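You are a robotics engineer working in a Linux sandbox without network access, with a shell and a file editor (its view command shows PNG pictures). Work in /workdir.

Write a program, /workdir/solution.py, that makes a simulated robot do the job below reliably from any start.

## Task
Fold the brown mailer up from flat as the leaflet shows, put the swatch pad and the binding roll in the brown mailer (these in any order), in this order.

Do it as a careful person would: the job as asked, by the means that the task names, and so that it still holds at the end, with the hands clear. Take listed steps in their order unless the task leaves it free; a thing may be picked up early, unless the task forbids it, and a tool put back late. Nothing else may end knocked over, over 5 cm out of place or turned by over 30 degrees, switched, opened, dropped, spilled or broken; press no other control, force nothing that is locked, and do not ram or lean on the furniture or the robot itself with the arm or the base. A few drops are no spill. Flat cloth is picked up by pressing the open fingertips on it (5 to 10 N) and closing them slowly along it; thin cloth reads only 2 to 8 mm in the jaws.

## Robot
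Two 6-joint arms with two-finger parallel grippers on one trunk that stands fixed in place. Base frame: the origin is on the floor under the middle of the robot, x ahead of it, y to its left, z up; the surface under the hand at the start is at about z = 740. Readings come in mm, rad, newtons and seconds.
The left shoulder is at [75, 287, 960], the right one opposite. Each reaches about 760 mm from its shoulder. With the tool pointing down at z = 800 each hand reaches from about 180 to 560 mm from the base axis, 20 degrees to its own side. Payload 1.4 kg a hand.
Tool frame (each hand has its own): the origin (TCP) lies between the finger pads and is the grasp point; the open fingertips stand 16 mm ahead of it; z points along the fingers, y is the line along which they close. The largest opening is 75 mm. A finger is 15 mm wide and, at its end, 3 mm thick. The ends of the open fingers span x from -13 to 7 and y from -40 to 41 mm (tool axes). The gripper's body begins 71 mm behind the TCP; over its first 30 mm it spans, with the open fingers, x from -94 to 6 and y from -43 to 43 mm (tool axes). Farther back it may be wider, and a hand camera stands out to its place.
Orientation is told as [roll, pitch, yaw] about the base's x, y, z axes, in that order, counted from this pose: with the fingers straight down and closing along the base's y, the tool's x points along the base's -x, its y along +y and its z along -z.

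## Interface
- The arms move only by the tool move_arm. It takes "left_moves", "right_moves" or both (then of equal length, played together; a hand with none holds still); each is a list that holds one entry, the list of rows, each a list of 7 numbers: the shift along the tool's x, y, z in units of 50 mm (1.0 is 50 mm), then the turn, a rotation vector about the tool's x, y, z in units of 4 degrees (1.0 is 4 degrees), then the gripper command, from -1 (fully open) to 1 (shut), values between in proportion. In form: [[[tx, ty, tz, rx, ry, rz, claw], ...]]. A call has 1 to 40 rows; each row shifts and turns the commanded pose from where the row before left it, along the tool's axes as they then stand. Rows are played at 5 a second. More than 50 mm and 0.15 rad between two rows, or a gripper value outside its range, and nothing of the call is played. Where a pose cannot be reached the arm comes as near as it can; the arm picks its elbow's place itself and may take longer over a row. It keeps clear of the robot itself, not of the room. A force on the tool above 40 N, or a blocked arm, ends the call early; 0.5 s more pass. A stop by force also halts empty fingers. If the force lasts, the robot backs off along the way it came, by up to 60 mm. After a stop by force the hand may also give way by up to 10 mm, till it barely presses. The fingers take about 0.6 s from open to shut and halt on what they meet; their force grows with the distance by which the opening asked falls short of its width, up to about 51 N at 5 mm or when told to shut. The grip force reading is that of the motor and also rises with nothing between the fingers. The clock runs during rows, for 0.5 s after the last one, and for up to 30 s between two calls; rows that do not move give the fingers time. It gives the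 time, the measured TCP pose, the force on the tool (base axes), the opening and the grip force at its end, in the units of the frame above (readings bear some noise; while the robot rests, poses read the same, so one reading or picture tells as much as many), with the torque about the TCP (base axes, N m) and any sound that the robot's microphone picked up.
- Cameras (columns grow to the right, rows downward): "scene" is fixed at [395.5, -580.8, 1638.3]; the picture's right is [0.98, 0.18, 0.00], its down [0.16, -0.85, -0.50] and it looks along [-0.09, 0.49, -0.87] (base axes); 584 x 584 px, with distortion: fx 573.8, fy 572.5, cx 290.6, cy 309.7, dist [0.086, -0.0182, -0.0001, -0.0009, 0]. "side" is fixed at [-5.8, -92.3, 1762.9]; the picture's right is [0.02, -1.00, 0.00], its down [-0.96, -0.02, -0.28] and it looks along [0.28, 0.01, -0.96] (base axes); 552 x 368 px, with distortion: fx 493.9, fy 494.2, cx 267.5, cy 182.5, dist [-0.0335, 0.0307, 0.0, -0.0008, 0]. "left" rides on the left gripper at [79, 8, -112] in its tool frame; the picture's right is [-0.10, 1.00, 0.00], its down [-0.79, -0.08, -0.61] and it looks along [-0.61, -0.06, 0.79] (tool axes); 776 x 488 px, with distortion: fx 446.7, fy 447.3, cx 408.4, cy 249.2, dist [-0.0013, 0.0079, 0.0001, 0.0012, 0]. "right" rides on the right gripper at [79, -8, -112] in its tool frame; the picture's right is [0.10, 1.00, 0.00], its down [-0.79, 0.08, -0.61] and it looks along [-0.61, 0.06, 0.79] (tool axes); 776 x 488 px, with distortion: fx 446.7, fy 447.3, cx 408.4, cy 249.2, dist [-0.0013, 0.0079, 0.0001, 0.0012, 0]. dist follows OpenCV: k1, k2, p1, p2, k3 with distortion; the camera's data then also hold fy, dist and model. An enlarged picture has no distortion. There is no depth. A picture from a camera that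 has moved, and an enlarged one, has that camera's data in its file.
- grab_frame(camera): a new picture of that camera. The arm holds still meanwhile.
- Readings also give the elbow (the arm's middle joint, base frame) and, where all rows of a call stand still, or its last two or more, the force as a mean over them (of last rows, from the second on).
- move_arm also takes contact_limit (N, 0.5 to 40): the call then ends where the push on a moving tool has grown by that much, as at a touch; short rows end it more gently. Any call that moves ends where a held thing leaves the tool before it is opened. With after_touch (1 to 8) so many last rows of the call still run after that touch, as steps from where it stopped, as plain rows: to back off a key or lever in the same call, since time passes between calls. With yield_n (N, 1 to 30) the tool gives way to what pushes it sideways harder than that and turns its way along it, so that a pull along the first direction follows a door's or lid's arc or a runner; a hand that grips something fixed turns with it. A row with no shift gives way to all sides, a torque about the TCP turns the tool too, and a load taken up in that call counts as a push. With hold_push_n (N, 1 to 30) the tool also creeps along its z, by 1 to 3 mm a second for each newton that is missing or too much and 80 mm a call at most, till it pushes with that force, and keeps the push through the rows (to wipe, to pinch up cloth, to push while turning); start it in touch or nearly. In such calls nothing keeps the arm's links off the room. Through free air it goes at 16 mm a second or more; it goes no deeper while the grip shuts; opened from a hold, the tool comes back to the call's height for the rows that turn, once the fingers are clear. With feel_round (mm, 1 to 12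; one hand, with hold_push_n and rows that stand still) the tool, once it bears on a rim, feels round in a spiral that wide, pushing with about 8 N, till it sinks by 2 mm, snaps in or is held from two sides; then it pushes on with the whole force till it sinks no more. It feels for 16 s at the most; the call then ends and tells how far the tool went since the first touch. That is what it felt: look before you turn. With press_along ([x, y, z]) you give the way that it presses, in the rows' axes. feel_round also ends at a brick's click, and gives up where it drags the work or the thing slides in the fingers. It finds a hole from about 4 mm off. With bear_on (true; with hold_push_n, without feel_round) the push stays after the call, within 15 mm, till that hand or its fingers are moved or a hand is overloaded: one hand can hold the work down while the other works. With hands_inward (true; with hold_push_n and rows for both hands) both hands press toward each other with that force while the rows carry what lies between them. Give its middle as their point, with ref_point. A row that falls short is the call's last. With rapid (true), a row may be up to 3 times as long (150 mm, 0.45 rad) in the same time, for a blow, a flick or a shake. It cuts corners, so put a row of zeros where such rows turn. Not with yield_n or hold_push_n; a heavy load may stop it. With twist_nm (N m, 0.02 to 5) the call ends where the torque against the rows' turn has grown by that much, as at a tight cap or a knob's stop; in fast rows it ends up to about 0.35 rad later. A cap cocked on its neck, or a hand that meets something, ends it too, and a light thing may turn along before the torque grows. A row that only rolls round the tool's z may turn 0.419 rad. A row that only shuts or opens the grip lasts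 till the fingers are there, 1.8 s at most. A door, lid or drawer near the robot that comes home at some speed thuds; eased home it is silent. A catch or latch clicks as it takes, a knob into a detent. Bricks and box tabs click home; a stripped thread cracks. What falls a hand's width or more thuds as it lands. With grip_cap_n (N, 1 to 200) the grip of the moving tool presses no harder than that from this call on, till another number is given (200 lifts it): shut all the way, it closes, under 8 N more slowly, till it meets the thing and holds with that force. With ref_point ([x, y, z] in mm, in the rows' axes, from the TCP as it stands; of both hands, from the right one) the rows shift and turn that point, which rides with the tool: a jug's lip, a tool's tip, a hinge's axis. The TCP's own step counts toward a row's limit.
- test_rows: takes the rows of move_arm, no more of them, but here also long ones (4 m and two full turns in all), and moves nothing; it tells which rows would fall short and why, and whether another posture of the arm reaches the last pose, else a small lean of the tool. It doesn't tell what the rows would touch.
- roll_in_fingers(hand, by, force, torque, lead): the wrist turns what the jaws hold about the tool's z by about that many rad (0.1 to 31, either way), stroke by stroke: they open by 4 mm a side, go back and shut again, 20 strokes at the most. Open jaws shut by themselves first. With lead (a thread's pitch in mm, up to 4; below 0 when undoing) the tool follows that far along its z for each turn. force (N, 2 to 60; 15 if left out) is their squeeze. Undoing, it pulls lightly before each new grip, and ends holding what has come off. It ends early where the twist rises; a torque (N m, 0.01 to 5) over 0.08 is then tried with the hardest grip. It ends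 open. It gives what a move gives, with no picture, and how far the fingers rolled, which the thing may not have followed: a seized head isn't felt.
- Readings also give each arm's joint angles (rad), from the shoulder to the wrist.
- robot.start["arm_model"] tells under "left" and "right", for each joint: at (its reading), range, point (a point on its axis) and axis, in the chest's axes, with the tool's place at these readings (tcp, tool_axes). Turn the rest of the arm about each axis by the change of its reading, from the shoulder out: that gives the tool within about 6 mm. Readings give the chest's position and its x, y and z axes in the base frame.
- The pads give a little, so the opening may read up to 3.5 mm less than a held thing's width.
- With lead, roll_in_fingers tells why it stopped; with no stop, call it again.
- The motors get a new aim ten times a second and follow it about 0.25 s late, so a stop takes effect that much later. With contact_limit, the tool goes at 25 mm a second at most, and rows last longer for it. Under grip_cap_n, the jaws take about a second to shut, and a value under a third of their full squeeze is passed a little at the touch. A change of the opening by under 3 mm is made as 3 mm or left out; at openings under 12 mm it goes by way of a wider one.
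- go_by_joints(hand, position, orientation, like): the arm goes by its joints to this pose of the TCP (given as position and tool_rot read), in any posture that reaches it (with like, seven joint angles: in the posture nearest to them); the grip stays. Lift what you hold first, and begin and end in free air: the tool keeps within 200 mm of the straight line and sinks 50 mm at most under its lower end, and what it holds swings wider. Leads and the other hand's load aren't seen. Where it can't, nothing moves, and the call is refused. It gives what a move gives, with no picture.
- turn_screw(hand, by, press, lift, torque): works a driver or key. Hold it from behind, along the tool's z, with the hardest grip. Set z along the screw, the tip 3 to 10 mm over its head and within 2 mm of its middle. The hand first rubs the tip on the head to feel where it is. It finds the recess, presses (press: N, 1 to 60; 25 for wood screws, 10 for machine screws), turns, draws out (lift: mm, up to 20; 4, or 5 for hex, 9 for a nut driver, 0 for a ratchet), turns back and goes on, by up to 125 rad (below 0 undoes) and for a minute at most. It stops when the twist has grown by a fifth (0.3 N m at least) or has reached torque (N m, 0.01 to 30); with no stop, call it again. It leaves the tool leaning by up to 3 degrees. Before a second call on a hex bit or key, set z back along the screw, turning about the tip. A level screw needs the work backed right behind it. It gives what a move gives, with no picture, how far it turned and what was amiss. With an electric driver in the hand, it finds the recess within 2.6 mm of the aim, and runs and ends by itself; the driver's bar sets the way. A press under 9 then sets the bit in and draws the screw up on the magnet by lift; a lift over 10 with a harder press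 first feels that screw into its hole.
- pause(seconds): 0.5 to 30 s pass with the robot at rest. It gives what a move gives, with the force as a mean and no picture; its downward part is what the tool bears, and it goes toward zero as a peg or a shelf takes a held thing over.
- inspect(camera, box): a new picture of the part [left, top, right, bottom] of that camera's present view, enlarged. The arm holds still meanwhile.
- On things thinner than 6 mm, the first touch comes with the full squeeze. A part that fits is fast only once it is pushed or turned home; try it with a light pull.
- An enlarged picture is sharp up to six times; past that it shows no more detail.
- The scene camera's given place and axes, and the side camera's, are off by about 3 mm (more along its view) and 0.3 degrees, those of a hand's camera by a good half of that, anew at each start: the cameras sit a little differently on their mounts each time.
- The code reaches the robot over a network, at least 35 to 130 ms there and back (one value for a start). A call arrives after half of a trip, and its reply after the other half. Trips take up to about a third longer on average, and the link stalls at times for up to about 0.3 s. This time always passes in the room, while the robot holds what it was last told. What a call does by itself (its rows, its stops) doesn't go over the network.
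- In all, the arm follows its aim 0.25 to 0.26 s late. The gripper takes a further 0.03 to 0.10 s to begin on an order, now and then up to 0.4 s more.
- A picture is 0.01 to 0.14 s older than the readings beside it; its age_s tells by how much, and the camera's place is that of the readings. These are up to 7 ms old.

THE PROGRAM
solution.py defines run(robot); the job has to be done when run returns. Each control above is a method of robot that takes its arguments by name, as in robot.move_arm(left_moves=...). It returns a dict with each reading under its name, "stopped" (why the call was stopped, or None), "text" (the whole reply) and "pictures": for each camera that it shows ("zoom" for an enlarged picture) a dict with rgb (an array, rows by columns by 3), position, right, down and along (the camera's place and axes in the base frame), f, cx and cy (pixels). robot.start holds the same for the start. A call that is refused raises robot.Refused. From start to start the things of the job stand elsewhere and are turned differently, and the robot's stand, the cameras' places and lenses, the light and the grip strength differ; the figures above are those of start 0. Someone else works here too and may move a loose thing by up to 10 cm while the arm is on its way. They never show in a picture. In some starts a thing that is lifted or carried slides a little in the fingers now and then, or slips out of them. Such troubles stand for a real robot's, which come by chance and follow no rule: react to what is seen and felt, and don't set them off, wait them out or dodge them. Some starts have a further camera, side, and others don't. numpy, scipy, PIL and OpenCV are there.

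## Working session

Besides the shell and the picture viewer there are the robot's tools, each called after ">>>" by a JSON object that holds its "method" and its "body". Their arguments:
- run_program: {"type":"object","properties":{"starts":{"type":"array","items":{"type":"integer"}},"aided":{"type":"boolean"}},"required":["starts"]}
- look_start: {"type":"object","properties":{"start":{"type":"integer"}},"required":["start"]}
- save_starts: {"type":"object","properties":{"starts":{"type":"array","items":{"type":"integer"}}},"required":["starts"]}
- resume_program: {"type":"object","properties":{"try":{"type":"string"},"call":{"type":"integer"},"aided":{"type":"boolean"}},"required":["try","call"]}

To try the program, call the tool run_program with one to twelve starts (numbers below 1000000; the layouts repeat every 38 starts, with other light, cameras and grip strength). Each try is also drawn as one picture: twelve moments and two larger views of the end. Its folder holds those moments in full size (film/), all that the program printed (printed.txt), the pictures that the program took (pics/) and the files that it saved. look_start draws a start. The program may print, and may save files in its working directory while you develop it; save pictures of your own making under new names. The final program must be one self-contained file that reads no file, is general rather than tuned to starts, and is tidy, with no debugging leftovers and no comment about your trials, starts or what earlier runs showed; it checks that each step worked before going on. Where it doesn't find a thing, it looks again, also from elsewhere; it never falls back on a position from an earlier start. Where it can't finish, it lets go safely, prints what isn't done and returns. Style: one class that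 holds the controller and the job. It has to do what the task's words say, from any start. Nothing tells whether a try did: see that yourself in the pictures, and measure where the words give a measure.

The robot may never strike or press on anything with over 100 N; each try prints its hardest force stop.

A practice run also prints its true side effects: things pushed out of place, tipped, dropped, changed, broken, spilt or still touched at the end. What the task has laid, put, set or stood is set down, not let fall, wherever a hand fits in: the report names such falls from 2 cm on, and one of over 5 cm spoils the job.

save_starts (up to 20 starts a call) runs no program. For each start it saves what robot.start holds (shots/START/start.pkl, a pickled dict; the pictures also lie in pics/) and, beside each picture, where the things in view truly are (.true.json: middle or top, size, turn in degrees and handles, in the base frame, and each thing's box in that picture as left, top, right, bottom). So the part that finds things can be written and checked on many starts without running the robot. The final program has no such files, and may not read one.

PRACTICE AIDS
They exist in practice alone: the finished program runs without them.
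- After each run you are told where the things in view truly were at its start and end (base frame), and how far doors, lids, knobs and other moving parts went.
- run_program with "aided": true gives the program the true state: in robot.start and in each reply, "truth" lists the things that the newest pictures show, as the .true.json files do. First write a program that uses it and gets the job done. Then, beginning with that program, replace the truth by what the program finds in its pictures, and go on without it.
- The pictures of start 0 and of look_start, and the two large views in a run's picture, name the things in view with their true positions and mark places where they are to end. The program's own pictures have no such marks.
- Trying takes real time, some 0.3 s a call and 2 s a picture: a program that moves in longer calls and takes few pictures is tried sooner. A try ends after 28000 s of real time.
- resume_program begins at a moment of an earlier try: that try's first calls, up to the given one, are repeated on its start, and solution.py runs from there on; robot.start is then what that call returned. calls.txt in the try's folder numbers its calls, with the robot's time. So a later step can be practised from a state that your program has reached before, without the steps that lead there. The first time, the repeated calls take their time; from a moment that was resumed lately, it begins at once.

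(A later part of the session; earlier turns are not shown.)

```bash
cd /workdir; cat src/a_head.py src/b_arm.py
```

```text
"""Folds the mailer up from its flat blank and packs the swatch pad and the binding roll.

Lengths are in mm, forces in N and angles in degrees, except for joint angles. Moves are
written in the mailer's frame: u toward the lid, v toward the moving hand's own side, z up.
"""
import re
from collections import namedtuple
from contextlib import suppress
from functools import lru_cache, partial
from itertools import cycle, product

import cv2
import numpy as np
from scipy.optimize import least_squares
from scipy.spatial import ConvexHull, cKDTree
from scipy.spatial.transform import Rotation

HANDS = ('left', 'right')
SIDE = {'left': 1, 'right': -1}
OTHER = {'left': 'right', 'right': 'left'}
TABLE = 740.0
TABLE_COLOUR, CARD_COLOUR = (82, 102, 123), (184, 154, 119)
CARD = 2.8
JAWS = 75.0
UP = np.array([0.0, 0.0, 1.0])
TIP = (0, 0, 16)
FINGERS_DOWN = np.diag([-1.0, 1.0, -1.0])

# The arm: link lengths, joint ranges, the motors' stiffness (N m / rad) and the joints' sag
# beyond the motors (degrees / N m).
UPPER_ARM, FOREARM, FOREARM_KINK, WRIST = 264.0, 252.2, 0.2408, 74.0
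WRIST_TO_TCP, WRIST_MOTOR = np.array([43.8, 0.0, 166.4]), 50.0
JOINT_MIN = np.array([-2.58, -1.53, 0.035, -1.535, -1.535, -2.059])
JOINT_MAX = np.array([2.58, 2.05, 3.05, 1.535, 1.535, 2.059])
STIFFNESS = np.array([300.0, 330.0, 400.0, 17.0, 15.0, 9.0])
SAG = np.array([0.07, 0.075, 0.02, 0.55, 0.7, 0.7])

# A hand may not come nearer to the robot than this x while it is below this z.
CHEST_FRONT, CHEST_TOP = 162.0, 876.0

# The likely size of each error of an arm: joint zeros, sag and play of the joints,
# turn and shift of the arm's foot, turn and shift of the hand's camera.
ARM_ERRORS = np.r_[[2.5] * 6, 1e-3, 0.02, 0.03, 0.2, 0.25, 0.2, [1e-3] * 3, 0.3, 0.2, 0.2,
                   1, 1, 0.4, 6, 6, 5, [0.2] * 3, 1.5, 1.5, 2]

# The places, and the tool's yaw, roll and lean, from which the hands view the flat blank.
SURVEY = (((-30, 150, 170), (0, 0, -5)), ((0, 160, 110), (0, -12, 20)),
          ((-10, 120, 100), (0, 35, 10)), ((40, 120, 120), (40, 45, -10)),
          ((0, 140, 150), (35, 10, 0)), ((10, 90, 120), (-10, 20, 35)),
          ((-10, 140, 150), (-45, 0, 5)), ((-40, 110, 100), (-80, -15, 30)),
          ((0, 130, 120), (-95, -45, 5)), ((40, 140, 110), (-90, 20, 0)),
          ((20, 170, 170), (-85, 0, -10)))

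# How a hand sweeps an ear in: the ear's angle, the tool's yaw, roll and lean, and the place of
# the fingertips along and up the ear.
EAR_PATHS = {
    ('left', 'back'): ((-44, 77, 40, -18, 52, 39), (0, 36, 50, -4, 48, 36), (50, 30, 57, 6, 43, 25),
                       (100, 24, 52, 22, 40, 24), (158, 37, 52, 30, 41, 23)),
    ('right', 'back'): ((-40, 91, 41, -18, 52, 41), (0, 83, 31, -13, 48, 39),
                        (50, 72, 29, -19, 43, 25), (100, 38, 51, -4, 40, 24),
                        (158, 37, 52, 30, 41, 23)),
    ('left', 'front'): ((-32, 79, 7, -39, 50, 24), (0, 66, 21, -34, 47, 22),
                        (50, 33, 26, -33, 43, 22), (100, 53, 23, -34, 40, 23),
                        (158, 62, 3, -41, 41, 22)),
    ('right', 'front'): ((-32, -98, -33, 34, 51, 22), (0, -107, -44, 31, 48, 22),
                         (50, -111, -36, 34, 43, 22), (100, -64, 18, 42, 41, 22),
                         (158, -86, 16, 48, 41, 22))}

# From where the right hand looks for the things: x, how far right of the mailer, yaw and lean.
LOOKOUTS = ((390, 290, 90, -25), (330, 330, 0, -12), (400, 400, 60, -10), (290, 230, 90, -15),
            (450, 300, 110, -10))

# Where a fingertip may press on the flat blank to drag it.
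DRAG_SPOTS = ((-93, 92), (-90, 130), (-35, 132), (0, 92), (35, 132), (92, 130), (93, 92))

# The things to pack, in the order in which they go in: length, width and height.
ROLL, PAD = 'binding roll', 'swatch pad'
THINGS = {ROLL: (54, 54, 32), PAD: (93, 53, 25)}

# One waypoint: the tool point `ref` goes to `point`, and the tool pushes there with `push`.
Step = namedtuple('Step', 'point turn opening push ref speed rows',
                  defaults=(None, None, (0, 0, 0), TIP, 30, 1))
Order = namedtuple('Order', 'place turn opening')
Push = namedtuple('Push', 'force ref')
NO_PUSH = Push(np.zeros(3), np.zeros(3))
Panel = namedtuple('Panel', 'parent hinge axis corners')
View = namedtuple('View', 'position axes focal centre dist colour card table')
Edges = namedtuple('Edges', 'chosen flat pixels across')
Fit = namedtuple('Fit', 'view pose angles edges pose_doubt angle_doubt')


class Trouble(Exception):
    """A step did not work."""


def vec(*values):
    return np.array(values, float)


def spin(vector):
    """The rotation matrix of a rotation vector in degrees."""
    return cv2.Rodrigues(np.radians(np.asarray(vector, float)))[0]


def spin_of(matrix):
    return Rotation.from_matrix(matrix).as_rotvec(degrees=True)


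def tool(yaw, roll=0, lean=0):
    """Fingers down, then leaned toward the camera, rolled toward the +y finger and yawed."""
    return spin((0, 0, yaw)) @ spin((-roll, 0, 0)) @ spin((0, -lean, 0)) @ FINGERS_DOWN


OVERVIEW = Step((-70, 220, 150), tool(-20, 5, 8))
BESIDE_LID = Step((40, 225, 140), tool(-10, 20, 10))
BOX_VIEW = Step((-20, 185, 165), tool(-90), JAWS)
WALL_VIEWS = {'front': Step((-35, 205, 135), tool(-90, 0, 5), JAWS),
              'back': Step((-50, 205, 135), tool(-90, 0, 5), 0)}

# How one hand pins the floor while the other works.
HOLDS = {'back': Step(vec(-26, 55, 5), tool(-100, -50, 8), 0, vec(0, 0, -18)),
         'front': Step(vec(-12, 40, 5), tool(-10, 0, 20), 50, vec(-4, 0, -24)),
         'right ears': Step(vec(26, 40, 5), tool(-8, 0, 37), 50, vec(-4, 0, -24)),
         'left side': Step(vec(15, 40, 5), tool(-32, 0, 42), 50, vec(0, 0, -22)),
         'right side': Step(vec(8, 36, 5), tool(-20, 0, 36), 50, vec(0, 0, -22)),
         'packing': Step(vec(8, -36, 5), tool(-20, 0, 36), 50, vec(0, 0, -22))}


def drawn_back(step, far, up):
    """The step, taken back along the fingers and raised."""
    return step._replace(point=step.point - far * step.turn[:, 2] + up * UP)


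def blend(x, table):
    """Interpolates the rows of a table whose first column is x."""
    table = np.array(table, float)
    return np.array([np.interp(x, table[:, 0], column) for column in table[:, 1:].T])


def joint_room(q):
    """How far (mm at the tool) the joints are from their ends."""
    return 200 * np.minimum(q - JOINT_MIN, JOINT_MAX - q).min()


def subdivide(orders):
    """The orders, with more put between them wherever one row of move_arm would be too long."""
    close = orders[:1]
    for last, order in zip(orders, orders[1:]):
        shift, swing = order.place - last.place, spin_of(last.turn.T @ order.turn)
        count = int(max(np.linalg.norm(shift) / 49, np.linalg.norm(swing) / 8.5)) + 1
        close += [Order(last.place + shift * part, last.turn @ spin(swing * part), order.opening)
                  for part in np.arange(1, count) / count] + [order]
    return close


def row_between(last, order):
    return np.r_[(order.place - last.place) @ last.turn / 50, spin_of(last.turn.T @ order.turn) / 4,
                 np.clip(1 - 2 * order.opening / JAWS, -1, 1)].round(7).tolist()


def inside(corners, points):
    """Which points lie in a convex polygon."""
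    edges = np.roll(corners, -1, 0) - corners
    sides = (edges[:, 0] * (points[..., None, 1] - corners[:, 1])
             - edges[:, 1] * (points[..., None, 0] - corners[:, 0]))
    return (sides >= 0).all(-1) | (sides <= 0).all(-1)


def mailer_panels():
    """The panels of the flat blank, each with the hinge that joins it to its parent."""
    def across(*half):
        return np.array(half + tuple((u, -v) for u, v in half[::-1]), float)

    panels = {
        'floor': Panel(None, None, None, across((-64, 103.3), (64, 103.3))),
        'front': Panel('floor', (-64, 0), (0, 1), across((-122, 101.4), (-64, 101.4))),
        'back': Panel('floor', (64, 0), (0, -1), across((64, 101.4), (122, 101.4))),
        'lid': Panel('back', (122, 0), (0, -1), across((122, 93), (247, 93))),
        'tuck': Panel('lid', (247, 0), (0, -1),
                      across((247, 88), (278, 88), (288, 85), (295.5, 77), (299, 65)))}
    ear = [(67, 100), (120, 100), (117.7, 135), (104, 161), (70, 161), (67, 157)]
    wing = [(126, 92), (129, 104), (138, 117), (155, 129.5), (178, 142), (223, 142), (240, 92)]
    for hand, s in SIDE.items():
        for name, parent, hinge, corners in (
                ('front ear', 'front', 100, [(-u, v) for u, v in ear]),
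                ('back ear', 'back', 100, ear),
                ('wing', 'lid', 92, wing),
                ('outer', 'floor', 103.3,
                 [(-65.4, 103.3), (65.4, 103.3), (65.4, 161.3), (-65.4, 161.3)]),
                ('top', f'{hand} outer', 161.3,
                 [(-65.4, 161.3), (65.4, 161.3), (62, 168), (-62, 168)]),
                ('inner', f'{hand} top', 168, [(-62, 168), (62, 168), (58.7, 225), (-58.7, 225)]),
                ('back tab', f'{hand} inner', 225,
                 [(22, 225), (47, 225), (45.5, 228), (23.5, 228)]),
                ('front tab', f'{hand} inner', 225,
                 [(-22, 225), (-47, 225), (-45.5, 228), (-23.5, 228)])):
            panels[f'{hand} {name}'] = Panel(parent, (0, s * hinge), (s, 0),
                                             np.array(corners) * (1.0, s))
    return panels


PANELS = mailer_panels()


def fold(angles):
    """Each panel's turn and shift from the flat blank, for the given crease angles."""
    frames = {'floor': (np.eye(3), np.zeros(3))}
    for name, panel in list(PANELS.items())[1:]:
        turn = spin(vec(*panel.axis, 0) * angles.get(name, 0))
        hinge = vec(*panel.hinge, CARD / 2)
        parent_turn, parent_shift = frames[panel.parent]
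        frames[name] = parent_turn @ turn, parent_shift + parent_turn @ (hinge - turn @ hinge)
    return frames


def touch(names, angles, spot, turn):
    """Where the tip is when the shut fingers bear on the panels' outside, over a flat spot."""
    back = np.arange(66.0)
    half = np.interp(back, (0, 10, 25, 45, 65), (2.5, 4, 7, 14, 22))
    finger = np.vstack([np.c_[x, y, -back] for x in (5.5 + 0 * back, -6 - back)
                        for y in (half, -half)])
    panel_turn, panel_shift = fold(angles)[names[0]]
    finger = finger @ turn.T @ panel_turn + (*spot, 0)
    over = np.any([inside(PANELS[name].corners, finger) for name in names], 0)
    return panel_turn @ (*spot, -finger[over, 2].max()) + panel_shift


class MailerJob:
    """The controller of both arms and the job that they do."""

    def __init__(self, robot):
        self.robot = robot
        self.reading = robot.start
        self.errors = {hand: np.zeros(len(ARM_ERRORS)) for hand in HANDS}
        self.order, self.aim, self.push, self.mount = {}, {}, {}, {}
        self.opening = {hand: JAWS for hand in HANDS}
        self.pose = self.home = np.zeros(3)
        self.angles, self.known, self.holding = {}, {}, {}
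        self.level = dict.fromkeys(HANDS, 0)
        self.clicks = self.caution = 0
        self.things = {}
        self.table = self.clutter = self.berth = None
        for hand in HANDS:
            self.take_stock(hand)
            view, (place, turn) = view_of(robot.start['pictures'][hand]), self.read_pose(hand)
            self.mount[hand] = (view.position - place) @ turn, view.axes @ turn

    # ---- Kinematics

    @staticmethod
    def shoulder(hand):
        return vec(60, 300 * SIDE[hand], 960)

    def forward(self, hand, q):
        """The TCP's place and turn, and a point on each joint's axis with that axis."""
        heading = spin((0, 0, np.degrees(q[0])))
        out, across = heading[:, 0], heading[:, 1]
        shoulder = self.shoulder(hand) + 20 * out
        elbow = shoulder + UPPER_ARM * (np.sin(q[1]) * out + np.cos(q[1]) * UP)
        bend = q[1] + q[2] - FOREARM_KINK
        wrist = elbow + FOREARM * (np.sin(bend) * out + np.cos(bend) * UP)
        pitched = heading @ spin((0, np.degrees(q[1:4].sum()) - 90, 0))
        flange = wrist + WRIST * pitched[:, 0]
        turn = (pitched @ spin((0, 0, np.degrees(q[4]))) @ spin((-np.degrees(q[5]), 0, 0))
                @ spin((0, 90, 0)))
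        points = np.array([self.shoulder(hand), shoulder, elbow, wrist, flange, flange])
        axes = np.array([UP, across, across, across, pitched[:, 2], -turn[:, 2]])
        return flange + turn @ WRIST_TO_TCP, turn, points, axes

    def inverse(self, hand, place, turn):
        """The joint angles of a pose, and how far (mm) it lies inside the arm's reach."""
        flange = place - turn @ WRIST_TO_TCP - self.shoulder(hand)
        heading = np.arctan2(flange[1], flange[0])
        out = vec(np.cos(heading), np.sin(heading), 0)
        across = vec(-out[1], out[0], 0)
        pitch = np.arctan2(-turn[2, 2], turn[:, 2] @ out)
        ahead = np.cos(pitch) * out - np.sin(pitch) * UP
        above = np.sin(pitch) * out + np.cos(pitch) * UP
        wrist = flange - WRIST * ahead - 20 * out
        span = np.linalg.norm(wrist)
        bend = np.arccos(np.clip((span ** 2 - UPPER_ARM ** 2 - FOREARM ** 2)
                                 / (2 * UPPER_ARM * FOREARM), -1, 1))
        lift = (np.arctan2(wrist @ out, wrist[2])
                - np.arctan2(FOREARM * np.sin(bend), UPPER_ARM + FOREARM * np.cos(bend)))
        elbow = bend + FOREARM_KINK
        q = vec(heading, lift, elbow, pitch - lift - elbow + np.pi / 2,
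                np.arcsin(np.clip(turn[:, 2] @ across, -1, 1)),
                np.arctan2(-turn[:, 1] @ above, -turn[:, 0] @ above))
        return q, min(joint_room(q), UPPER_ARM + FOREARM - span)

    def margin(self, hand, place, turn):
        """How far a pose lies inside the arm's reach, with large errors of its joints allowed for."""
        q, room = self.inverse(hand, place, turn)
        return min(room, 8 + joint_room(q - np.radians(self.errors[hand][:6])))

    def posture(self, hand, place, turn, push=NO_PUSH):
        """A pose's joint angles, and the joints' torques from the arm's weight and from a push."""
        q = self.inverse(hand, place, turn)[0]
        _, _, points, axes = self.forward(hand, q)

        def torques(at, force):
            return (np.cross(at - points, force) * axes).sum(1) / 1000

        weight = sum(torques(centre, -9.81 * mass * UP) * (np.arange(6) < joints)
                     for centre, mass, joints in ((points[2], 1.0, 2), (points[3], 0.8, 3),
                                                  (points[4], 0.4, 4),
                                                  (place + turn @ (-44, 0, -120), 1.0, 6)))
        return q, weight, torques(place + turn @ push.ref, push.force)

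    def corrected(self, hand, posture, errors):
        """Where the tool truly is when the motors read this posture."""
        q, weight, effort = posture
        load = weight - effort
        off = errors[:6] + (SAG + errors[6:12]) * load + errors[12:18] * np.tanh(load / 0.05)
        place, turn, _, _ = self.forward(hand, q + np.radians(off))
        foot, tilt = self.shoulder(hand), spin(errors[18:21])
        return foot + tilt @ (place - foot) + errors[21:24], tilt @ turn

    def order_for(self, hand, place, turn, push):
        """The pose to order so that the soft arm truly gets there and pushes with that force."""
        order_place, order_turn = place, turn
        for _ in range(3):
            posture = self.posture(hand, order_place, order_turn, push)
            got_place, got_turn = self.corrected(hand, posture, self.errors[hand])
            order_place = order_place + place - got_place
            order_turn = turn @ got_turn.T @ order_turn
        q, room = self.inverse(hand, order_place, order_turn)
        order_place, order_turn, _, _ = self.forward(
            hand, np.clip(q + posture[2] / STIFFNESS, JOINT_MIN, JOINT_MAX))
        too_near = max(-chest_gap(order_place, order_turn), 0)
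        if room < -10 or too_near > 30:
            raise Trouble(f'the {hand} hand cannot reach {place.round()}')
        return order_place + (too_near, 0, 0), order_turn

    # ---- Readings

    def call(self, control, **arguments):
        """Runs one of the robot's controls, keeps its readings and counts the clicks heard."""
        self.reading = getattr(self.robot, control)(**arguments)
        self.clicks += self.reading['text'].count('click')

    def read_pose(self, hand):
        turn = Rotation.from_euler('xyz', self.reading[f'{hand}_tool_rot']).as_matrix()
        return vec(*self.reading[f'{hand}_position']), turn @ FINGERS_DOWN

    def true_pose(self, hand):
        return self.corrected(hand, self.posture(hand, *self.read_pose(hand), self.push[hand]),
                              self.errors[hand])

    def take_stock(self, hand):
        """Plans the hand's next move from where it stands now."""
        self.push[hand] = NO_PUSH
        self.order[hand] = Order(*self.read_pose(hand), self.opening[hand])
        self.aim[hand] = self.true_pose(hand)

    def frame(self, hand, pose=None):
        """The origin and axes of the mailer's frame, and the mirror for this hand's side."""
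        x, y, yaw = self.pose if pose is None else pose
        mirror = np.diag([1.0, SIDE[hand], 1.0])
        return vec(x, y, TABLE), spin((0, 0, yaw)) @ mirror, mirror

    def tip(self, hand, ref=TIP):
        """Where a point of the tool is in the mailer's frame."""
        origin, axes, mirror = self.frame(hand)
        place, turn = self.true_pose(hand)
        return (place + turn @ mirror @ ref - origin) @ axes

    def width(self, hand):
        return self.reading[f'{hand}_grip_width']

    def bearing(self, hand):
        """How hard the tool presses down."""
        return self.reading[f'{hand}_wrist_force'][2]

    # ---- Moves

    def target(self, hand, step, pose=None):
        """The TCP's place and turn in the base frame at a step."""
        origin, axes, mirror = self.frame(hand, pose)
        turn = self.aim[hand][1] if step.turn is None else axes @ step.turn @ mirror
        return origin + axes @ step.point - turn @ mirror @ step.ref, turn

    def room(self, hand, steps, pose=None):
        """How far (mm) the worst of these steps lies inside the arm's reach."""
        return min(self.margin(hand, *self.target(hand, step, pose)) for step in steps)

    def row(self, hand, place, turn, opening, push=NO_PUSH):
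        """Takes this as the hand's new aim, and gives the order that leads there."""
        order = Order(*self.order_for(hand, place, turn, push), opening)
        self.aim[hand], self.opening[hand], self.push[hand] = (place, turn), opening, push
        return order

    def straight(self, hand, steps):
        """The orders that go through the steps on straight lines."""
        _, axes, mirror = self.frame(hand)
        rows = []
        for step in steps:
            ref = mirror @ step.ref
            (place, turn), opening, push = self.aim[hand], self.opening[hand], self.push[hand].force
            goal_place, goal_turn = self.target(hand, step)
            start = place + turn @ ref
            shift, swing = goal_place + goal_turn @ ref - start, spin_of(turn.T @ goal_turn)
            spread = 0 if step.opening is None else step.opening - opening
            extra = axes @ step.push - push
            count = int(np.ceil(max(step.rows, np.linalg.norm(shift) / step.speed,
                                    np.linalg.norm(swing) / 7, np.linalg.norm(extra) / 8)))
            for part in np.arange(1, count + 1) / count:
                now = turn @ spin(swing * part)
                rows.append(self.row(hand, start + shift * part - now @ ref, now,
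                                     opening + spread * part, Push(push + extra * part, ref)))
        return rows

    def play(self, orders, carrying=False, **options):
        """Plays each hand's orders, and takes them up again where a mere brush has ended them."""
        moving = list(orders)
        for _ in range(8):
            stop, orders = self.send(orders, options)
            if not stop:
                return
            meant = {hand: orders.get(hand) or [self.order[hand]] for hand in HANDS}
            for hand in HANDS:
                self.order[hand] = Order(*self.read_pose(hand), self.order[hand].opening)
            if carrying or 'held thing' not in stop:
                break
            self.note('brush')
            orders = {hand: some[:1] + some for hand, some in meant.items()}
        for hand in HANDS:
            if hand in moving:
                self.take_stock(hand)
            else:
                self.send({hand: meant[hand][-1:] * 3}, {})
        self.caution = min(self.caution + 12 * ('reach' in stop), 36)
        raise Trouble(f'a move ended early ({stop})')

    def send(self, orders, options):
        """Calls move_arm; if it stops, tells why and which orders are left."""
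        rows = {hand: subdivide([self.order[hand], *some]) for hand, some in orders.items()}
        count = max(map(len, rows.values()))
        rows = {hand: some + some[-1:] * (count - len(some)) for hand, some in rows.items()}
        for first in range(0, count - 1, 40):
            self.call('move_arm', **options, **{
                f'{hand}_moves': [list(map(row_between, some[first:first + 40], some[first + 1:]))]
                for hand, some in rows.items()})
            stop = self.reading['stopped'] or ''.join(key for key in self.reading if 'reach' in key)
            if stop:
                reached = first + int((re.findall(r'row (\d+)', stop) or [1])[0])
                return stop, {hand: some[reached:] for hand, some in rows.items()}
        self.order.update({hand: some[-1] for hand, some in rows.items()})
        return None, {}

    def move(self, hand, *steps, **options):
        self.play({hand: self.straight(hand, steps)}, **options)

    def grip(self, hand, opening, **options):
        """Opens or shuts the fingers in one go, with the arm held still."""
        self.opening[hand] = opening
        self.play({hand: [self.order[hand]._replace(opening=opening)] * 4}, **options)

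    def land(self, hand, step, clear=14, **options):
        """Lowers the tool till it bears on what lies near a step; tells how much higher that is."""
        self.move(hand, drawn_back(step, 0, clear + 4), drawn_back(step, 0, clear), **options)
        free = self.bearing(hand)
        for height in np.arange(clear - 3, -8, -2.5):
            self.move(hand, drawn_back(step, 0, height), **options)
            if self.bearing(hand) > free + 6:
                break
        return self.tip(hand, step.ref)[2] - step.point[2]

    def lack(self, hand, step):
        """The further push that would bring the soft arm to this step's point."""
        _, axes, mirror = self.frame(hand)
        place, turn, points, hinges = self.forward(hand, self.inverse(hand, *self.aim[hand])[0])
        levers = np.cross(hinges, place + turn @ mirror @ step.ref - points) @ axes
        give = levers.T * (1 / STIFFNESS + np.radians(SAG)) @ levers / 1000
        return np.linalg.solve(give + 0.2 * np.eye(3), step.point - self.tip(hand, step.ref))

    def follow(self, hand, *legs):
        """Moves leg by leg against the card's spring, and adds the push that has been lacking."""
        extra = np.zeros(3)
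        for leg in legs:
            self.move(hand, *(step._replace(push=step.push + extra) for step in leg))
            self.note(f'leg {leg[-1].point.round()} {(leg[-1].push + extra).round()}')
            extra += np.clip(0.75 * self.lack(hand, leg[-1]), -5, 5)
            extra *= 16 / max(np.linalg.norm(extra), 16)

    def swing(self, hand, step):
        """The orders that turn the joints evenly to a step, through free air."""
        start = self.inverse(hand, *self.aim[hand])[0]
        goal = self.inverse(hand, *self.target(hand, step))[0]
        path = [self.forward(hand, q)[:2] for q in np.linspace(start, goal, 9)]
        length = sum(max(np.linalg.norm(b[0] - a[0]) / 42,
                         np.linalg.norm(spin_of(a[1].T @ b[1])) / 7.5)
                     for a, b in zip(path, path[1:]))
        opening = self.opening[hand] if step.opening is None else step.opening
        return [self.row(hand, *self.forward(hand, q)[:2], opening)
                for q in np.linspace(start, goal, int(length) + 2)[1:]]

    def travel(self, hand, *steps, **options):
        self.play({hand: [row for step in steps for row in self.swing(hand, step)]}, **options)
        if not options:
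            self.true_up(hand)

    def true_up(self, hand):
        """Orders a free hand's pose anew and whole, since stops put the sum of its rows off."""
        (place, turn, _), (read_place, read_turn) = self.order[hand], self.read_pose(hand)
        if np.linalg.norm(np.r_[spin_of(turn.T @ read_turn), (place - read_place) / 5]) > 0.8:
            self.note('true')
            with suppress(self.robot.Refused):
                euler = Rotation.from_matrix(turn @ FINGERS_DOWN).as_euler('xyz')
                self.call('go_by_joints', hand=hand, position=place.tolist(),
                          orientation=euler.tolist(), like=self.reading[f'{hand}_joint angles'])
                if self.reading['stopped']:
                    self.take_stock(hand)

    def wait(self, seconds):
        self.call('pause', seconds=seconds)
```

```bash
cd /workdir; cat src/a3_room.py src/c_see.py src/harness.py src/fine.py src/exp.py
```

```text
def cells(xs, ys, z):
    return np.stack(np.broadcast_arrays(xs[:, None], ys, z), -1)


def seek_thing(view, name, centre, far):
    """The pose of the thing that best matches a view within that far, and how well (0 to 1)."""
    ticks = np.arange(-far - 60, far + 61, 2.0)
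    plane = cells(centre[0] + ticks, centre[1] + ticks, TABLE + THINGS[name][2])
    colour = sample(view.colour, project(view, plane))
    (red, green, blue), chroma = cv2.split(colour), chroma_of(colour)
    white = np.clip((green - 115) / 40, 0, 1) * (chroma < 0.1) * ((chroma > -0.1) | (green > 190))
    navy = (blue > 1.3 * green) & (green < 125) & (green < 1.3 * red)
    offsets = cells(*[np.arange(-60, 61, 2.0)] * 2, 0)

    def match(mask, *parts):
        template = sum(weight * where / where.sum() for weight, where in parts)
        return cv2.matchTemplate(np.float32(mask), np.float32(template), cv2.TM_CCORR)

    def roll_scores(_):
        radius = np.linalg.norm(offsets, axis=-1)
        return match((red > 1.5 * green) & (red > 1.3 * blue), (-0.3, radius < 11),
                     (1, (radius > 15) & (radius < 27)), (-0.5, (radius > 28) & (radius < 34)))

    def pad_scores(yaw):
        along, across, _ = np.moveaxis(abs(offsets @ spin((0, 0, yaw))), -1, 0)
        beyond = np.maximum(along - 46.5, across - 26.5)
        band = (beyond < 0) & (along < 17)
        ends = match(white, (1, (beyond < 0) & (along > 18)), (-0.3, band),
                     (-0.6, (beyond > 1) & (beyond < 7)))
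        return ends * np.minimum(match(navy, (4, band)), 1)

    yaws = np.arange(0, 180, 4 if far < 150 else 10) if name == PAD else [0]
    scores = np.array(list(map(pad_scores if name == PAD else roll_scores, yaws)))
    best, row, column = np.unravel_index(scores.argmax(), scores.shape)
    return vec(*plane[row + 30, column + 30, :2], yaws[best]), scores.max()


def filled(corners):
    """Points spread over a convex polygon and along its rim."""
    corners, grid = np.array(corners, float), lattice((330, 10), (330, 10))
    rim = [np.linspace(a, b, int(np.linalg.norm(b - a) / 8) + 1, endpoint=False)
           for a, b in zip(corners, np.roll(corners, -1, 0))]
    return np.pad(np.vstack([grid[inside(corners, grid)], *rim]), ((0, 0), (0, 1)))


def moved(points, pose):
    """The points of something that lies on the table at x, y and yaw, in the base frame."""
    return points @ spin((0, 0, pose[2])).T + (pose[0], pose[1], TABLE)


def piled(points, heights):
    return np.vstack([points + height * UP for height in heights])


def nearness(area, pose, points, margin):
    """How far each point comes inside this margin round an area of the mailer's frame."""
    local = (points - (pose[0], pose[1], TABLE)) @ spin((0, 0, pose[2]))
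    return np.maximum(margin - area.query(local, distance_upper_bound=margin)[0], 0)


@lru_cache
def hand_balls(opening):
    """Balls that enclose a hand: their centres in the tool's frame, and their radii."""
    finger = ((0, -3, 12, 6), (-3, -2.5, -6, 9), (-19, -2.5, -6, 9), (-7, 1, -29, 13),
              (-36, 1, -29, 13), (-12, 5, -56, 18), (-40, 5, -56, 18), (-68, 5, -56, 18))
    balls = np.array([(x, s * (opening / 2 + y), z, r) for x, y, z, r in finger for s in (1, -1)]
                     + [(x, y, -85, 22) for x in (-75, -18) for y in (-22, 22)]
                     + [(-44, 0, -135, 32), (-44, 0, -180, 40), (86, 0, -124, 24)])
    return balls[:, :3], balls[:, 3]


HAND_HULL = np.vstack([np.linspace((x, s * y, z), (far_x, s * far_y, far_z), 6) for s in (1, -1)
                       for x, y, z, far_x, far_y, far_z in ((7, 43, 16, 8, 68, -68),
                                                            (-13, 43, 16, -94, 68, -68),
                                                            (104, 20, -112, 100, 20, -135))])
PANEL_POINTS = [filled(panel.corners) for panel in PANELS.values()]
FOOTPRINTS = {ROLL: filled([27 * spin((0, 0, angle))[0, :2] for angle in range(0, 360, 30)]),
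              PAD: filled([(46.5, 26.5), (46.5, -26.5), (-46.5, -26.5), (-46.5, 26.5)])}

# Areas of the mailer's frame: the flat blank, where the hands sweep no higher than the things
# before and while the right side is raised, where they come near anything taller, where the
# finished box goes, and the corners of what has to lie on the table.
BLANK = cKDTree(np.vstack(PANEL_POINTS))
LOW_SWEEP = cKDTree(np.vstack([BLANK.data, filled([(-30, 100), (-30, -240), (-66, -240), (-135, -165),
                                                   (-170, -100), (-170, 100)])]))
SIDE_SWEEP = cKDTree(filled([(66, -100), (62, -230), (25, -290), (-50, -290), (-66, -230),
                             (-66, -100)]))
HIGH_SWEEP = cKDTree(filled([(58, 180), (58, -180), (38, -312), (-130, -318), (-190, -250),
                             (-190, 250), (-130, 318), (38, 312)]))
PACKING_ROOM = filled([(-90, 100), (-90, -130), (40, -130), (110, -185), (300, -185), (300, 100)])
FOOTING = np.array([(u, v, 0) for u, v in ((-64, 103), (-64, -103), (0, 235), (0, -235), (200, 0))])


def chest_gap(place, turn):
    """How far a hand could still move toward the robot; the chest's upper edge is bevelled."""
    x, _, z = (place + HAND_HULL @ turn.T).T
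    return (x - CHEST_FRONT + 4 * np.maximum(z - CHEST_TOP, 0)).min()


def card_points(pose, angles):
    return np.vstack([points @ turn.T + shift
                      for points, turn, shift in zip(PANEL_POINTS, *placed(pose, angles))])


def map_table(views, known):
    """The table's edges, the spots where something unknown stands, and these with a margin."""
    def solid(mask):
        mask = cv2.morphologyEx(np.uint8(mask), cv2.MORPH_OPEN, np.ones((3, 3)))
        _, parts, sizes, _ = cv2.connectedComponentsWithStats(mask)
        return (mask > 0) & (sizes[parts, cv2.CC_STAT_AREA] > 50)

    spots = cells(np.arange(60, 860, 5.0), np.arange(-560, 640, 5.0), TABLE)
    seen = bare = 0
    for view in views:
        near = np.linalg.norm(spots - view.position, axis=-1) < 2.6 * (view.position[2] - TABLE)
        colour = sample(view.colour, project(view, spots))
        bluest = np.percentile(np.append(chroma_of(view.colour)[view.table > 0], 0), 25)
        table = (sample(view.table, project(view, spots)) > 0.5) & (chroma_of(colour) < 0.55 * bluest)
        seen += near & (table | (colour[..., 1] > 75))
        bare += near & table
    covered = cKDTree(known).query(spots, distance_upper_bound=15)[0] < 15
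    sure = solid((bare > 1) & (bare > 0.6 * seen))
    _, parts = cv2.connectedComponents(np.uint8(sure | covered))
    edges = ConvexHull(spots[sure & np.isin(parts, parts[covered])][:, :2]).equations
    open_edges = edges[(edges[:, 0] < 0.15) & (edges[:, 1] > -0.15)]
    taken = solid((bare < 0.3 * seen) & ~covered & (inset(open_edges, spots) > 12))
    return edges, spots[taken], spots[cv2.dilate(np.uint8(taken), np.ones((5, 5))) > 0]


def inset(edges, points):
    """How far points lie inside the table's edges."""
    return -(points[..., :2] @ edges[:, :2].T + edges[:, 2]).max(-1)


    # ---- Seeing

    def picture(self, camera):
        return self.robot.grab_frame(camera=camera)['pictures'][camera]

    def shoot(self, hand):
        """The arm's posture, and a picture of the hand's camera placed in the tool's frame."""
        view = view_of(self.picture(hand))
        position, axes = self.mount[hand]
        turn = view.axes.T @ axes
        return (self.posture(hand, view.position - turn @ position, turn, self.push[hand]),
                view._replace(position=position, axes=axes))

    def sight(self, hand, shot, errors=None):
        """The view of a shot, from where the camera truly was."""
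        errors = self.errors[hand] if errors is None else errors
        place, turn = self.corrected(hand, shot[0], errors)
        mount = nudged(shot[1], errors[24:])
        return mount._replace(position=place + turn @ mount.position, axes=mount.axes @ turn.T)

    def within_reach(self, hand, step):
        """The step, taken off the robot, lower or toward the shoulder as far as the reach asks."""
        origin, axes, _ = self.frame(hand)
        nearest = self.shoulder(hand) + (150 + self.caution, 0, 0)
        point = step.point + max((nearest - origin - axes @ step.point)[0], 0) * axes[0]
        home = ((nearest - origin) @ axes - point) * (1, 1, 0)
        for back in np.arange(0, 1, 0.05):
            for height in (point[2], min(point[2], 130)):
                nearer = step._replace(point=vec(*point[:2], height) + back * home)
                if (self.room(hand, [nearer]) > 20 + self.caution / 2
                        and chest_gap(*self.target(hand, nearer)) > -10):
                    return nearer
        raise Trouble(f'the {hand} hand cannot get above the mailer')

    def find_blank(self):
        """The blank's rough pose: from the fixed cameras if they show it, else from the hands."""
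        def best_of(pictures):
            return max((seek_mailer(view_of(picture), vec(360, 100, 0), {}, 230, 60)
                        for picture in pictures), key=lambda found: found[1])

        pose, score = best_of(picture for name, picture in self.robot.start['pictures'].items()
                              if name not in HANDS)
        for v in (260, 120):
            if score > 0.25:
                break
            self.pose = vec(360, 0, 0)
            self.play({hand: self.swing(hand, Step((-60, v, 230), tool(-35))) for hand in HANDS})
            pose, score = best_of(map(self.picture, ('scene', *HANDS)))
        if score < 0.15:
            raise Trouble('the flat mailer is not to be seen')
        return pose

    def survey(self):
        """Views the blank from many postures, to learn its pose and both arms' errors."""
        blank = self.find_blank()
        self.pose = vec(max(blank[0], 380), blank[1], np.clip(blank[2], 5, 15))
        shots = []
        for point, turn in SURVEY:
            step = Step(point, tool(*turn))
            self.play({hand: self.swing(hand, self.within_reach(hand, step)) for hand in HANDS})
            shots += [(hand, self.shoot(hand)) for hand in HANDS]
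        fits = [align(seek_camera(self.sight(hand, shot), blank), blank, {}, (3, 15), (0, 0), {},
                      (20, 12, 6, 3)) for hand, shot in shots]
        blank = self.calibrate(blank, shots, [fit.edges for fit in fits])
        edges = [find_edges(self.sight(hand, shot), blank, {}, 5) for hand, shot in shots]
        self.pose = self.calibrate(blank, shots, edges)
        return [self.sight(hand, shot) for hand, shot in shots]

    def calibrate(self, blank, shots, edges):
        """Fits both arms' errors and the blank's pose to the edges found in the shots."""
        used = [(hand, shot, found) for (hand, shot), found in zip(shots, edges)
                if len(found.chosen) > 50]
        if min(sum(hand == each for each, _, _ in used) for hand in HANDS) < 5:
            raise Trouble('the hands do not see enough of the blank')
        doubt = np.r_[20, 20, 3, ARM_ERRORS, ARM_ERRORS]

        def unpack(x):
            return blank + (x * doubt)[:3], dict(zip(HANDS, np.split((x * doubt)[3:], 2)))

        def misses(x):
            pose, errors = unpack(x)
            return 0.3 * np.concatenate([x] + [
                misfit(self.sight(hand, shot, errors[hand]), pose, {}, found)
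                for hand, shot, found in used])

        start = np.r_[0, 0, 0, self.errors['left'], self.errors['right']] / doubt
        result = least_squares(misses, start, loss='soft_l1', f_scale=0.3, max_nfev=15)
        if np.median(abs(result.fun[len(doubt):])) > 0.3 * 2.5:
            raise Trouble('the pictures of the blank do not agree')
        pose, self.errors = unpack(result.x)
        for hand in HANDS:
            self.aim[hand] = self.true_pose(hand)
        return pose

    def settle(self, pose):
        """Takes this as the mailer's pose; what lies in it has moved along."""
        turn = spin((0, 0, pose[2] - self.pose[2]))
        self.things.update({name: pose + turn @ (spot - self.pose)
                            for name, spot in self.things.items() if self.in_box(spot)})
        self.pose = pose

    def look(self, hand, *creases, locate=True, anywhere=False):
        """Brings these creases' angles, and the mailer's pose, up to date from a new picture."""
        view = self.sight(hand, self.shoot(hand))
        fit = read_mailer(view, self.pose, self.angles, creases)
        agreed = agreement(*fit[:3])
        if locate and agreed < (0.78 if anywhere else 0.6):
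            for angles in (self.angles, {**self.angles, **self.known}):
                pose = seek_mailer(view, self.pose, angles, 120, 30)[0]
                other = read_mailer(view, pose, angles, creases)
                if agreement(*other[:3]) > max(agreed + 0.1, 0.7) and len(other.edges.chosen) > 25:
                    fit, agreed, self.angles = other, agreement(*other[:3]), dict(angles)
            if anywhere and agreed < 0.4:
                raise Trouble('the mailer does not look as it should')
            if not anywhere and np.linalg.norm(fit.pose - self.pose) > 15:
                raise Trouble('the mailer has moved')
        self.angles.update({crease: fit.angles[crease] for crease in creases})
        if locate and len(fit.edges.chosen) > 25:
            self.settle(fit.pose)
            self.angles.update({wall: fit.angles[wall] for wall in ('front', 'back')
                                if fit.angle_doubt.get(wall, 9) < 1.5})
        self.known = dict(self.angles)
        return fit

import pickle, glob, builtins, time, traceback, os
np.set_printoptions(precision=1,suppress=True,linewidth=200)
def print(*a):
    with open('notes.txt','a') as f: builtins.print(*a,file=f)
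TN={'tuck flap':'tuck','front wall':'front','back wall':'back','lid':'lid'}
for _s in HANDS:
    for _n,_k in [('outer wall','outer'),('wall top','top'),('inner wall','inner'),('front ear','front ear'),('back ear','back ear'),('lid wing','wing')]: TN[f'{_s} {_n}']=f'{_s} {_k}'
MID={'floor':(0,0),'back':(92.9,0),'front':(-92.9,0),'lid':(184.3,0)}
for _s,_k in SIDE.items(): MID.update({_s+' back ear':(91.8,128.4*_k),_s+' front ear':(-91.8,128.4*_k),_s+' inner':(0,196.4*_k),_s+' outer':(0,132.4*_k),_s+' top':(0,164.8*_k),_s+' wing':(186.1,113.4*_k)})
def short(n): return n if ' ' not in n else n[0].upper()+''.join(w[0] for w in n.split()[1:])
def truth_of(truth):
    C={};an={}
    for t in truth or []:
        if t['name'].startswith('brown') and 'centre' in t:
            n=TN.get(t['name'][13:],'floor');C[n]=t['centre']
            if 'now' in t: an[n]=t['now']
            if n=='floor': fl=t
    return C,an
def plain(x):
    if hasattr(x,'_fields'): return {'__nt':type(x).__name__,'v':[plain(a) for a in x]}
    if isinstance(x,dict): return {k:plain(v) for k,v in x.items()}
    if isinstance(x,(list,tuple)): return type(x)(plain(v) for v in x)
    return x.copy() if isinstance(x,np.ndarray) else x
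def unplain(x):
    if isinstance(x,dict): return globals()[x['__nt']](*map(unplain,x['v'])) if '__nt' in x else {k:unplain(v) for k,v in x.items()}
    if isinstance(x,(list,tuple)): return type(x)(unplain(v) for v in x)
    return x
class Spy:
    def __init__(s,robot): s.r=robot;s.start=robot.start;s.angles={};s.C={};s.T={};s.feed(robot.start)
    def feed(s,r):
        for l in r.get('text','').split('\n'):
            if 'leant' in l or 'thud' in l: print(f"   LEANT [{r.get('clock',0):.0f}] {l}")
        if r.get('truth'):
            s.C,an=truth_of(r['truth']);s.angles.update(an);s.T.update({t['name']:t for t in r['truth']})
        return r
    def pose(s):
        F=fold(s.angles);ks=[k for k in MID if k in s.C and abs((F[k][0]@vec(*MID[k],1.4)+F[k][1])[2]+740-s.C[k][2])<2.5]
        if len(ks)<3: return None
        a=np.array([(F[k][0]@vec(*MID[k],1.4)+F[k][1])[:2] for k in ks]);b=np.array([s.C[k][:2] for k in ks]);a0,b0=a-a.mean(0),b-b.mean(0)
        y=np.degrees(np.arctan2((a0[:,0]*b0[:,1]-a0[:,1]*b0[:,0]).sum(),(a0*b0).sum()))
        return np.r_[b.mean(0)-spin((0,0,y))[:2,:2]@a.mean(0),y]
    def __getattr__(s,n):
        f=getattr(s.r,n);return (lambda **k:s.feed(f(**k))) if callable(f) and n!='Refused' else f
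class Dev(MailerJob):
    gauge=None;use_truth=False
    def __init__(s,robot):
        if robot.start['clock']>0: robot.start={**robot.start,**robot.pause(seconds=.5),'pictures':pickle.load(open('/workdir/shots/0/start.pkl','rb'))['pictures']}
        super().__init__(Spy(robot));s.log=[];s.states={};s.hand='left';s.seen={}
    KEEP=('stages','lastpic','robot','reading','log','states','seen')
    def checkpoint(s,i):
        s.states[i]=dict({k:plain(v) for k,v in s.__dict__.items() if k not in s.KEEP and not callable(v)},_spy=(dict(s.robot.angles),dict(s.robot.T)),_clock=s.reading['clock'],_pos=[s.read_pose(h)[0] for h in HANDS])
        pickle.dump(s.states,open('states.pkl','wb'));print(f'== stage {i} at {s.reading["clock"]:.1f}')
    def restore(s,t0):
        for f in sorted(glob.glob('/workdir/runs/*/states.pkl'))[::-1]:
            S=pickle.load(open(f,'rb'))
            for i,d in sorted(S.items()):
                if abs(d['_clock']-t0)<2.5 and sum(np.linalg.norm(p-s.read_pose(h)[0]) for p,h in zip(d['_pos'],HANDS))<3:
                    s.__dict__.update({k:unplain(v) for k,v in d.items() if k[0]!='_' and k!='use_truth'});s.robot.angles={**d['_spy'][0],**s.robot.angles};s.robot.T={**d['_spy'][1],**s.robot.T}
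                    s.home=s.home if s.home.any() else s.pose;s.order={h:Order(*o[:2],s.opening[h]) for h,o in s.order.items()};s.states={k:v for k,v in S.items() if k<i};print('resumed',f,i);return i
        raise SystemExit('no state')
    def picture(s,c):
        s.lastpic=super().picture(c);return s.lastpic
    def shoot(s,hand):
        shot=super().shoot(hand);p=s.lastpic;v=s.sight(hand,shot)
        s.log.append(dict(cam=hand,pic={**p,'rgb':cv2.imencode('.jpg',p['rgb'],[1,96])[1]},tag=f"{s.reading['clock']:.0f}",posture=shot[0],mount=shot[1][:2],view=v[:2],pose=s.pose.copy(),angles=dict(s.angles),tpose=s.tpose(),tangles=dict(s.robot.angles),T=dict(s.robot.T),clock=s.reading['clock'],reading={k:v for k,v in s.reading.items() if k not in('pictures','text','truth')}))
        return shot
    def tpose(s):
        t=s.robot.pose()
        return t if t is None or s.gauge is None else s.gauged(t)
    def gauged(s,t): return (t-s.gauge[0])@spin((0,0,s.gauge[1][2]-s.gauge[0][2])).T+s.gauge[1]
    def saw(s,name,pose,score):
        t=s.robot.T.get(name);e=''
        if t and s.gauge is not None:
            e=pose-s.gauged(vec(*t['centre'][:2],t.get('yaw',0)));e[2]=(e[2]+90)%180-90 if name==PAD else 0;e=f"err{e.round().astype(int)} z{t['centre'][2]:.0f}"+f" tilt{t.get('tilt')}"*bool(t.get('tilt'))
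        print(f'   saw{len(s.log)-1} {name[-4:]} {pose.round().astype(int)} {score:.2f} {e}')
    def play(s,rows,**k):
        assert s.reading['clock']<2500
        s.hand=list(rows)[0];super().play(rows,**k)
    def survey(s):
        t=time.process_time();r=super().survey();tp=s.robot.pose()
        if tp is not None: s.gauge=tp,s.pose.copy()
        print('survey',s.pose,'gauge',None if tp is None else s.pose-tp,'cpu',round(time.process_time()-t));return r
    def note(s,text):
        h=s.hand;_,ax,_=s.frame(h);an=s.robot.angles;tp=s.tpose()
        ch=' '.join(f'{short(k)}={v:.0f}' for k,v in an.items() if abs(v-s.seen.get(k,0))>=1.5);s.seen.update({k:v for k,v in an.items() if abs(v-s.seen.get(k,0))>=1.5})
        mv='' if tp is None or np.abs((tp-s.pose)/(2.5,2.5,1)).max()<1 else f'M{np.r_[(tp-s.pose)[:2]@spin((0,0,tp[2]))[:2,:2],tp[2]-s.pose[2]].round().astype(int)}'
        if s.robot.C.get('floor',(0,0,0))[2]>743: mv+=f" UP{s.robot.C['floor'][2]-741:.0f}"
        err=(s.true_pose(h)[0]+s.true_pose(h)[1]@TIP-s.aim[h][0]-s.aim[h][1]@TIP)@ax
        f=lambda a:','.join(f'{x:.0f}' for x in a)
        o=vec(*s.reading[HANDS[h=='left']+'_wrist_force'])
        if np.linalg.norm(o)>28 or 8<np.linalg.norm(o)<11: mv+=f' H({f(o)})'
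        print(f"[{s.reading['clock']:.0f}] {text}: {h[0]}({f(s.tip(h))}) e({f(err)}) F({f(vec(*s.reading[h+'_wrist_force'])@ax)}) g{s.width(h):.0f}/{s.reading[h+'_finger_force']:.0f} {ch} {mv} {'CLICK'*s.reading['text'].count('click')}".replace('-0,','0,').replace('-0)','0)'))
    def look(s,hand,*creases,**k):
        f=super().look(hand,*creases,**k);s.hand=hand;s.log[-1].update(creases=creases,k=k);tp=s.tpose()
        s.note(f"look{len(s.log)-1} n{len(f.edges.chosen)} a{agreement(*f[:3]):.2f} "+' '.join(f'{short(c)}:{s.angles[c]:.0f}/{s.robot.angles.get(c,0):.0f}' for c in creases))
        return f
def run(robot):
    t0=robot.start['clock'];j=Dev(robot);first=j.restore(t0) if t0>0 else 0
    try:
        setup(j)
        for i,st in enumerate(j.stages()):
            if first<=i<=LAST: j.checkpoint(i);st()
        j.checkpoint(min(LAST+1,i+1))
    except Exception as e:
        tb=traceback.extract_tb(e.__traceback__);print('EXC',type(e).__name__,str(e)[:200],[f'{t.name}:{t.lineno}' for t in tb[1:]][:6])
        for j.hand in HANDS: j.note('end')
    pickle.dump(plain(j.log),open('log.pkl','wb'))
def use_fine(j):
    def fine(t):
        a=j.robot.angles;h=j.hand;_,ax,m=j.frame(h);R=ax.T@j.true_pose(h)[1]@m
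        f=lambda a:','.join(f'{x:.0f}' for x in a)
        print(f"{t}({f(j.tip(h))})r{np.degrees(np.arcsin(-R[1,2])):.0f} F({f(vec(*j.reading[h+'_wrist_force'])@ax)}) g{j.width(h):.0f}/{j.reading[h+'_finger_force']:.0f} "+' '.join(f'{c}{a.get(k,0):.0f}' for c,k in zip(('o','t','i','fe','be','F','B'),(h+' outer',h+' top',h+' inner',h+' front ear',h+' back ear','front','back'))),'CLICK'*j.reading['text'].count('click'))
    j.note=fine
LAST=30
def setup(j):
    pass
```

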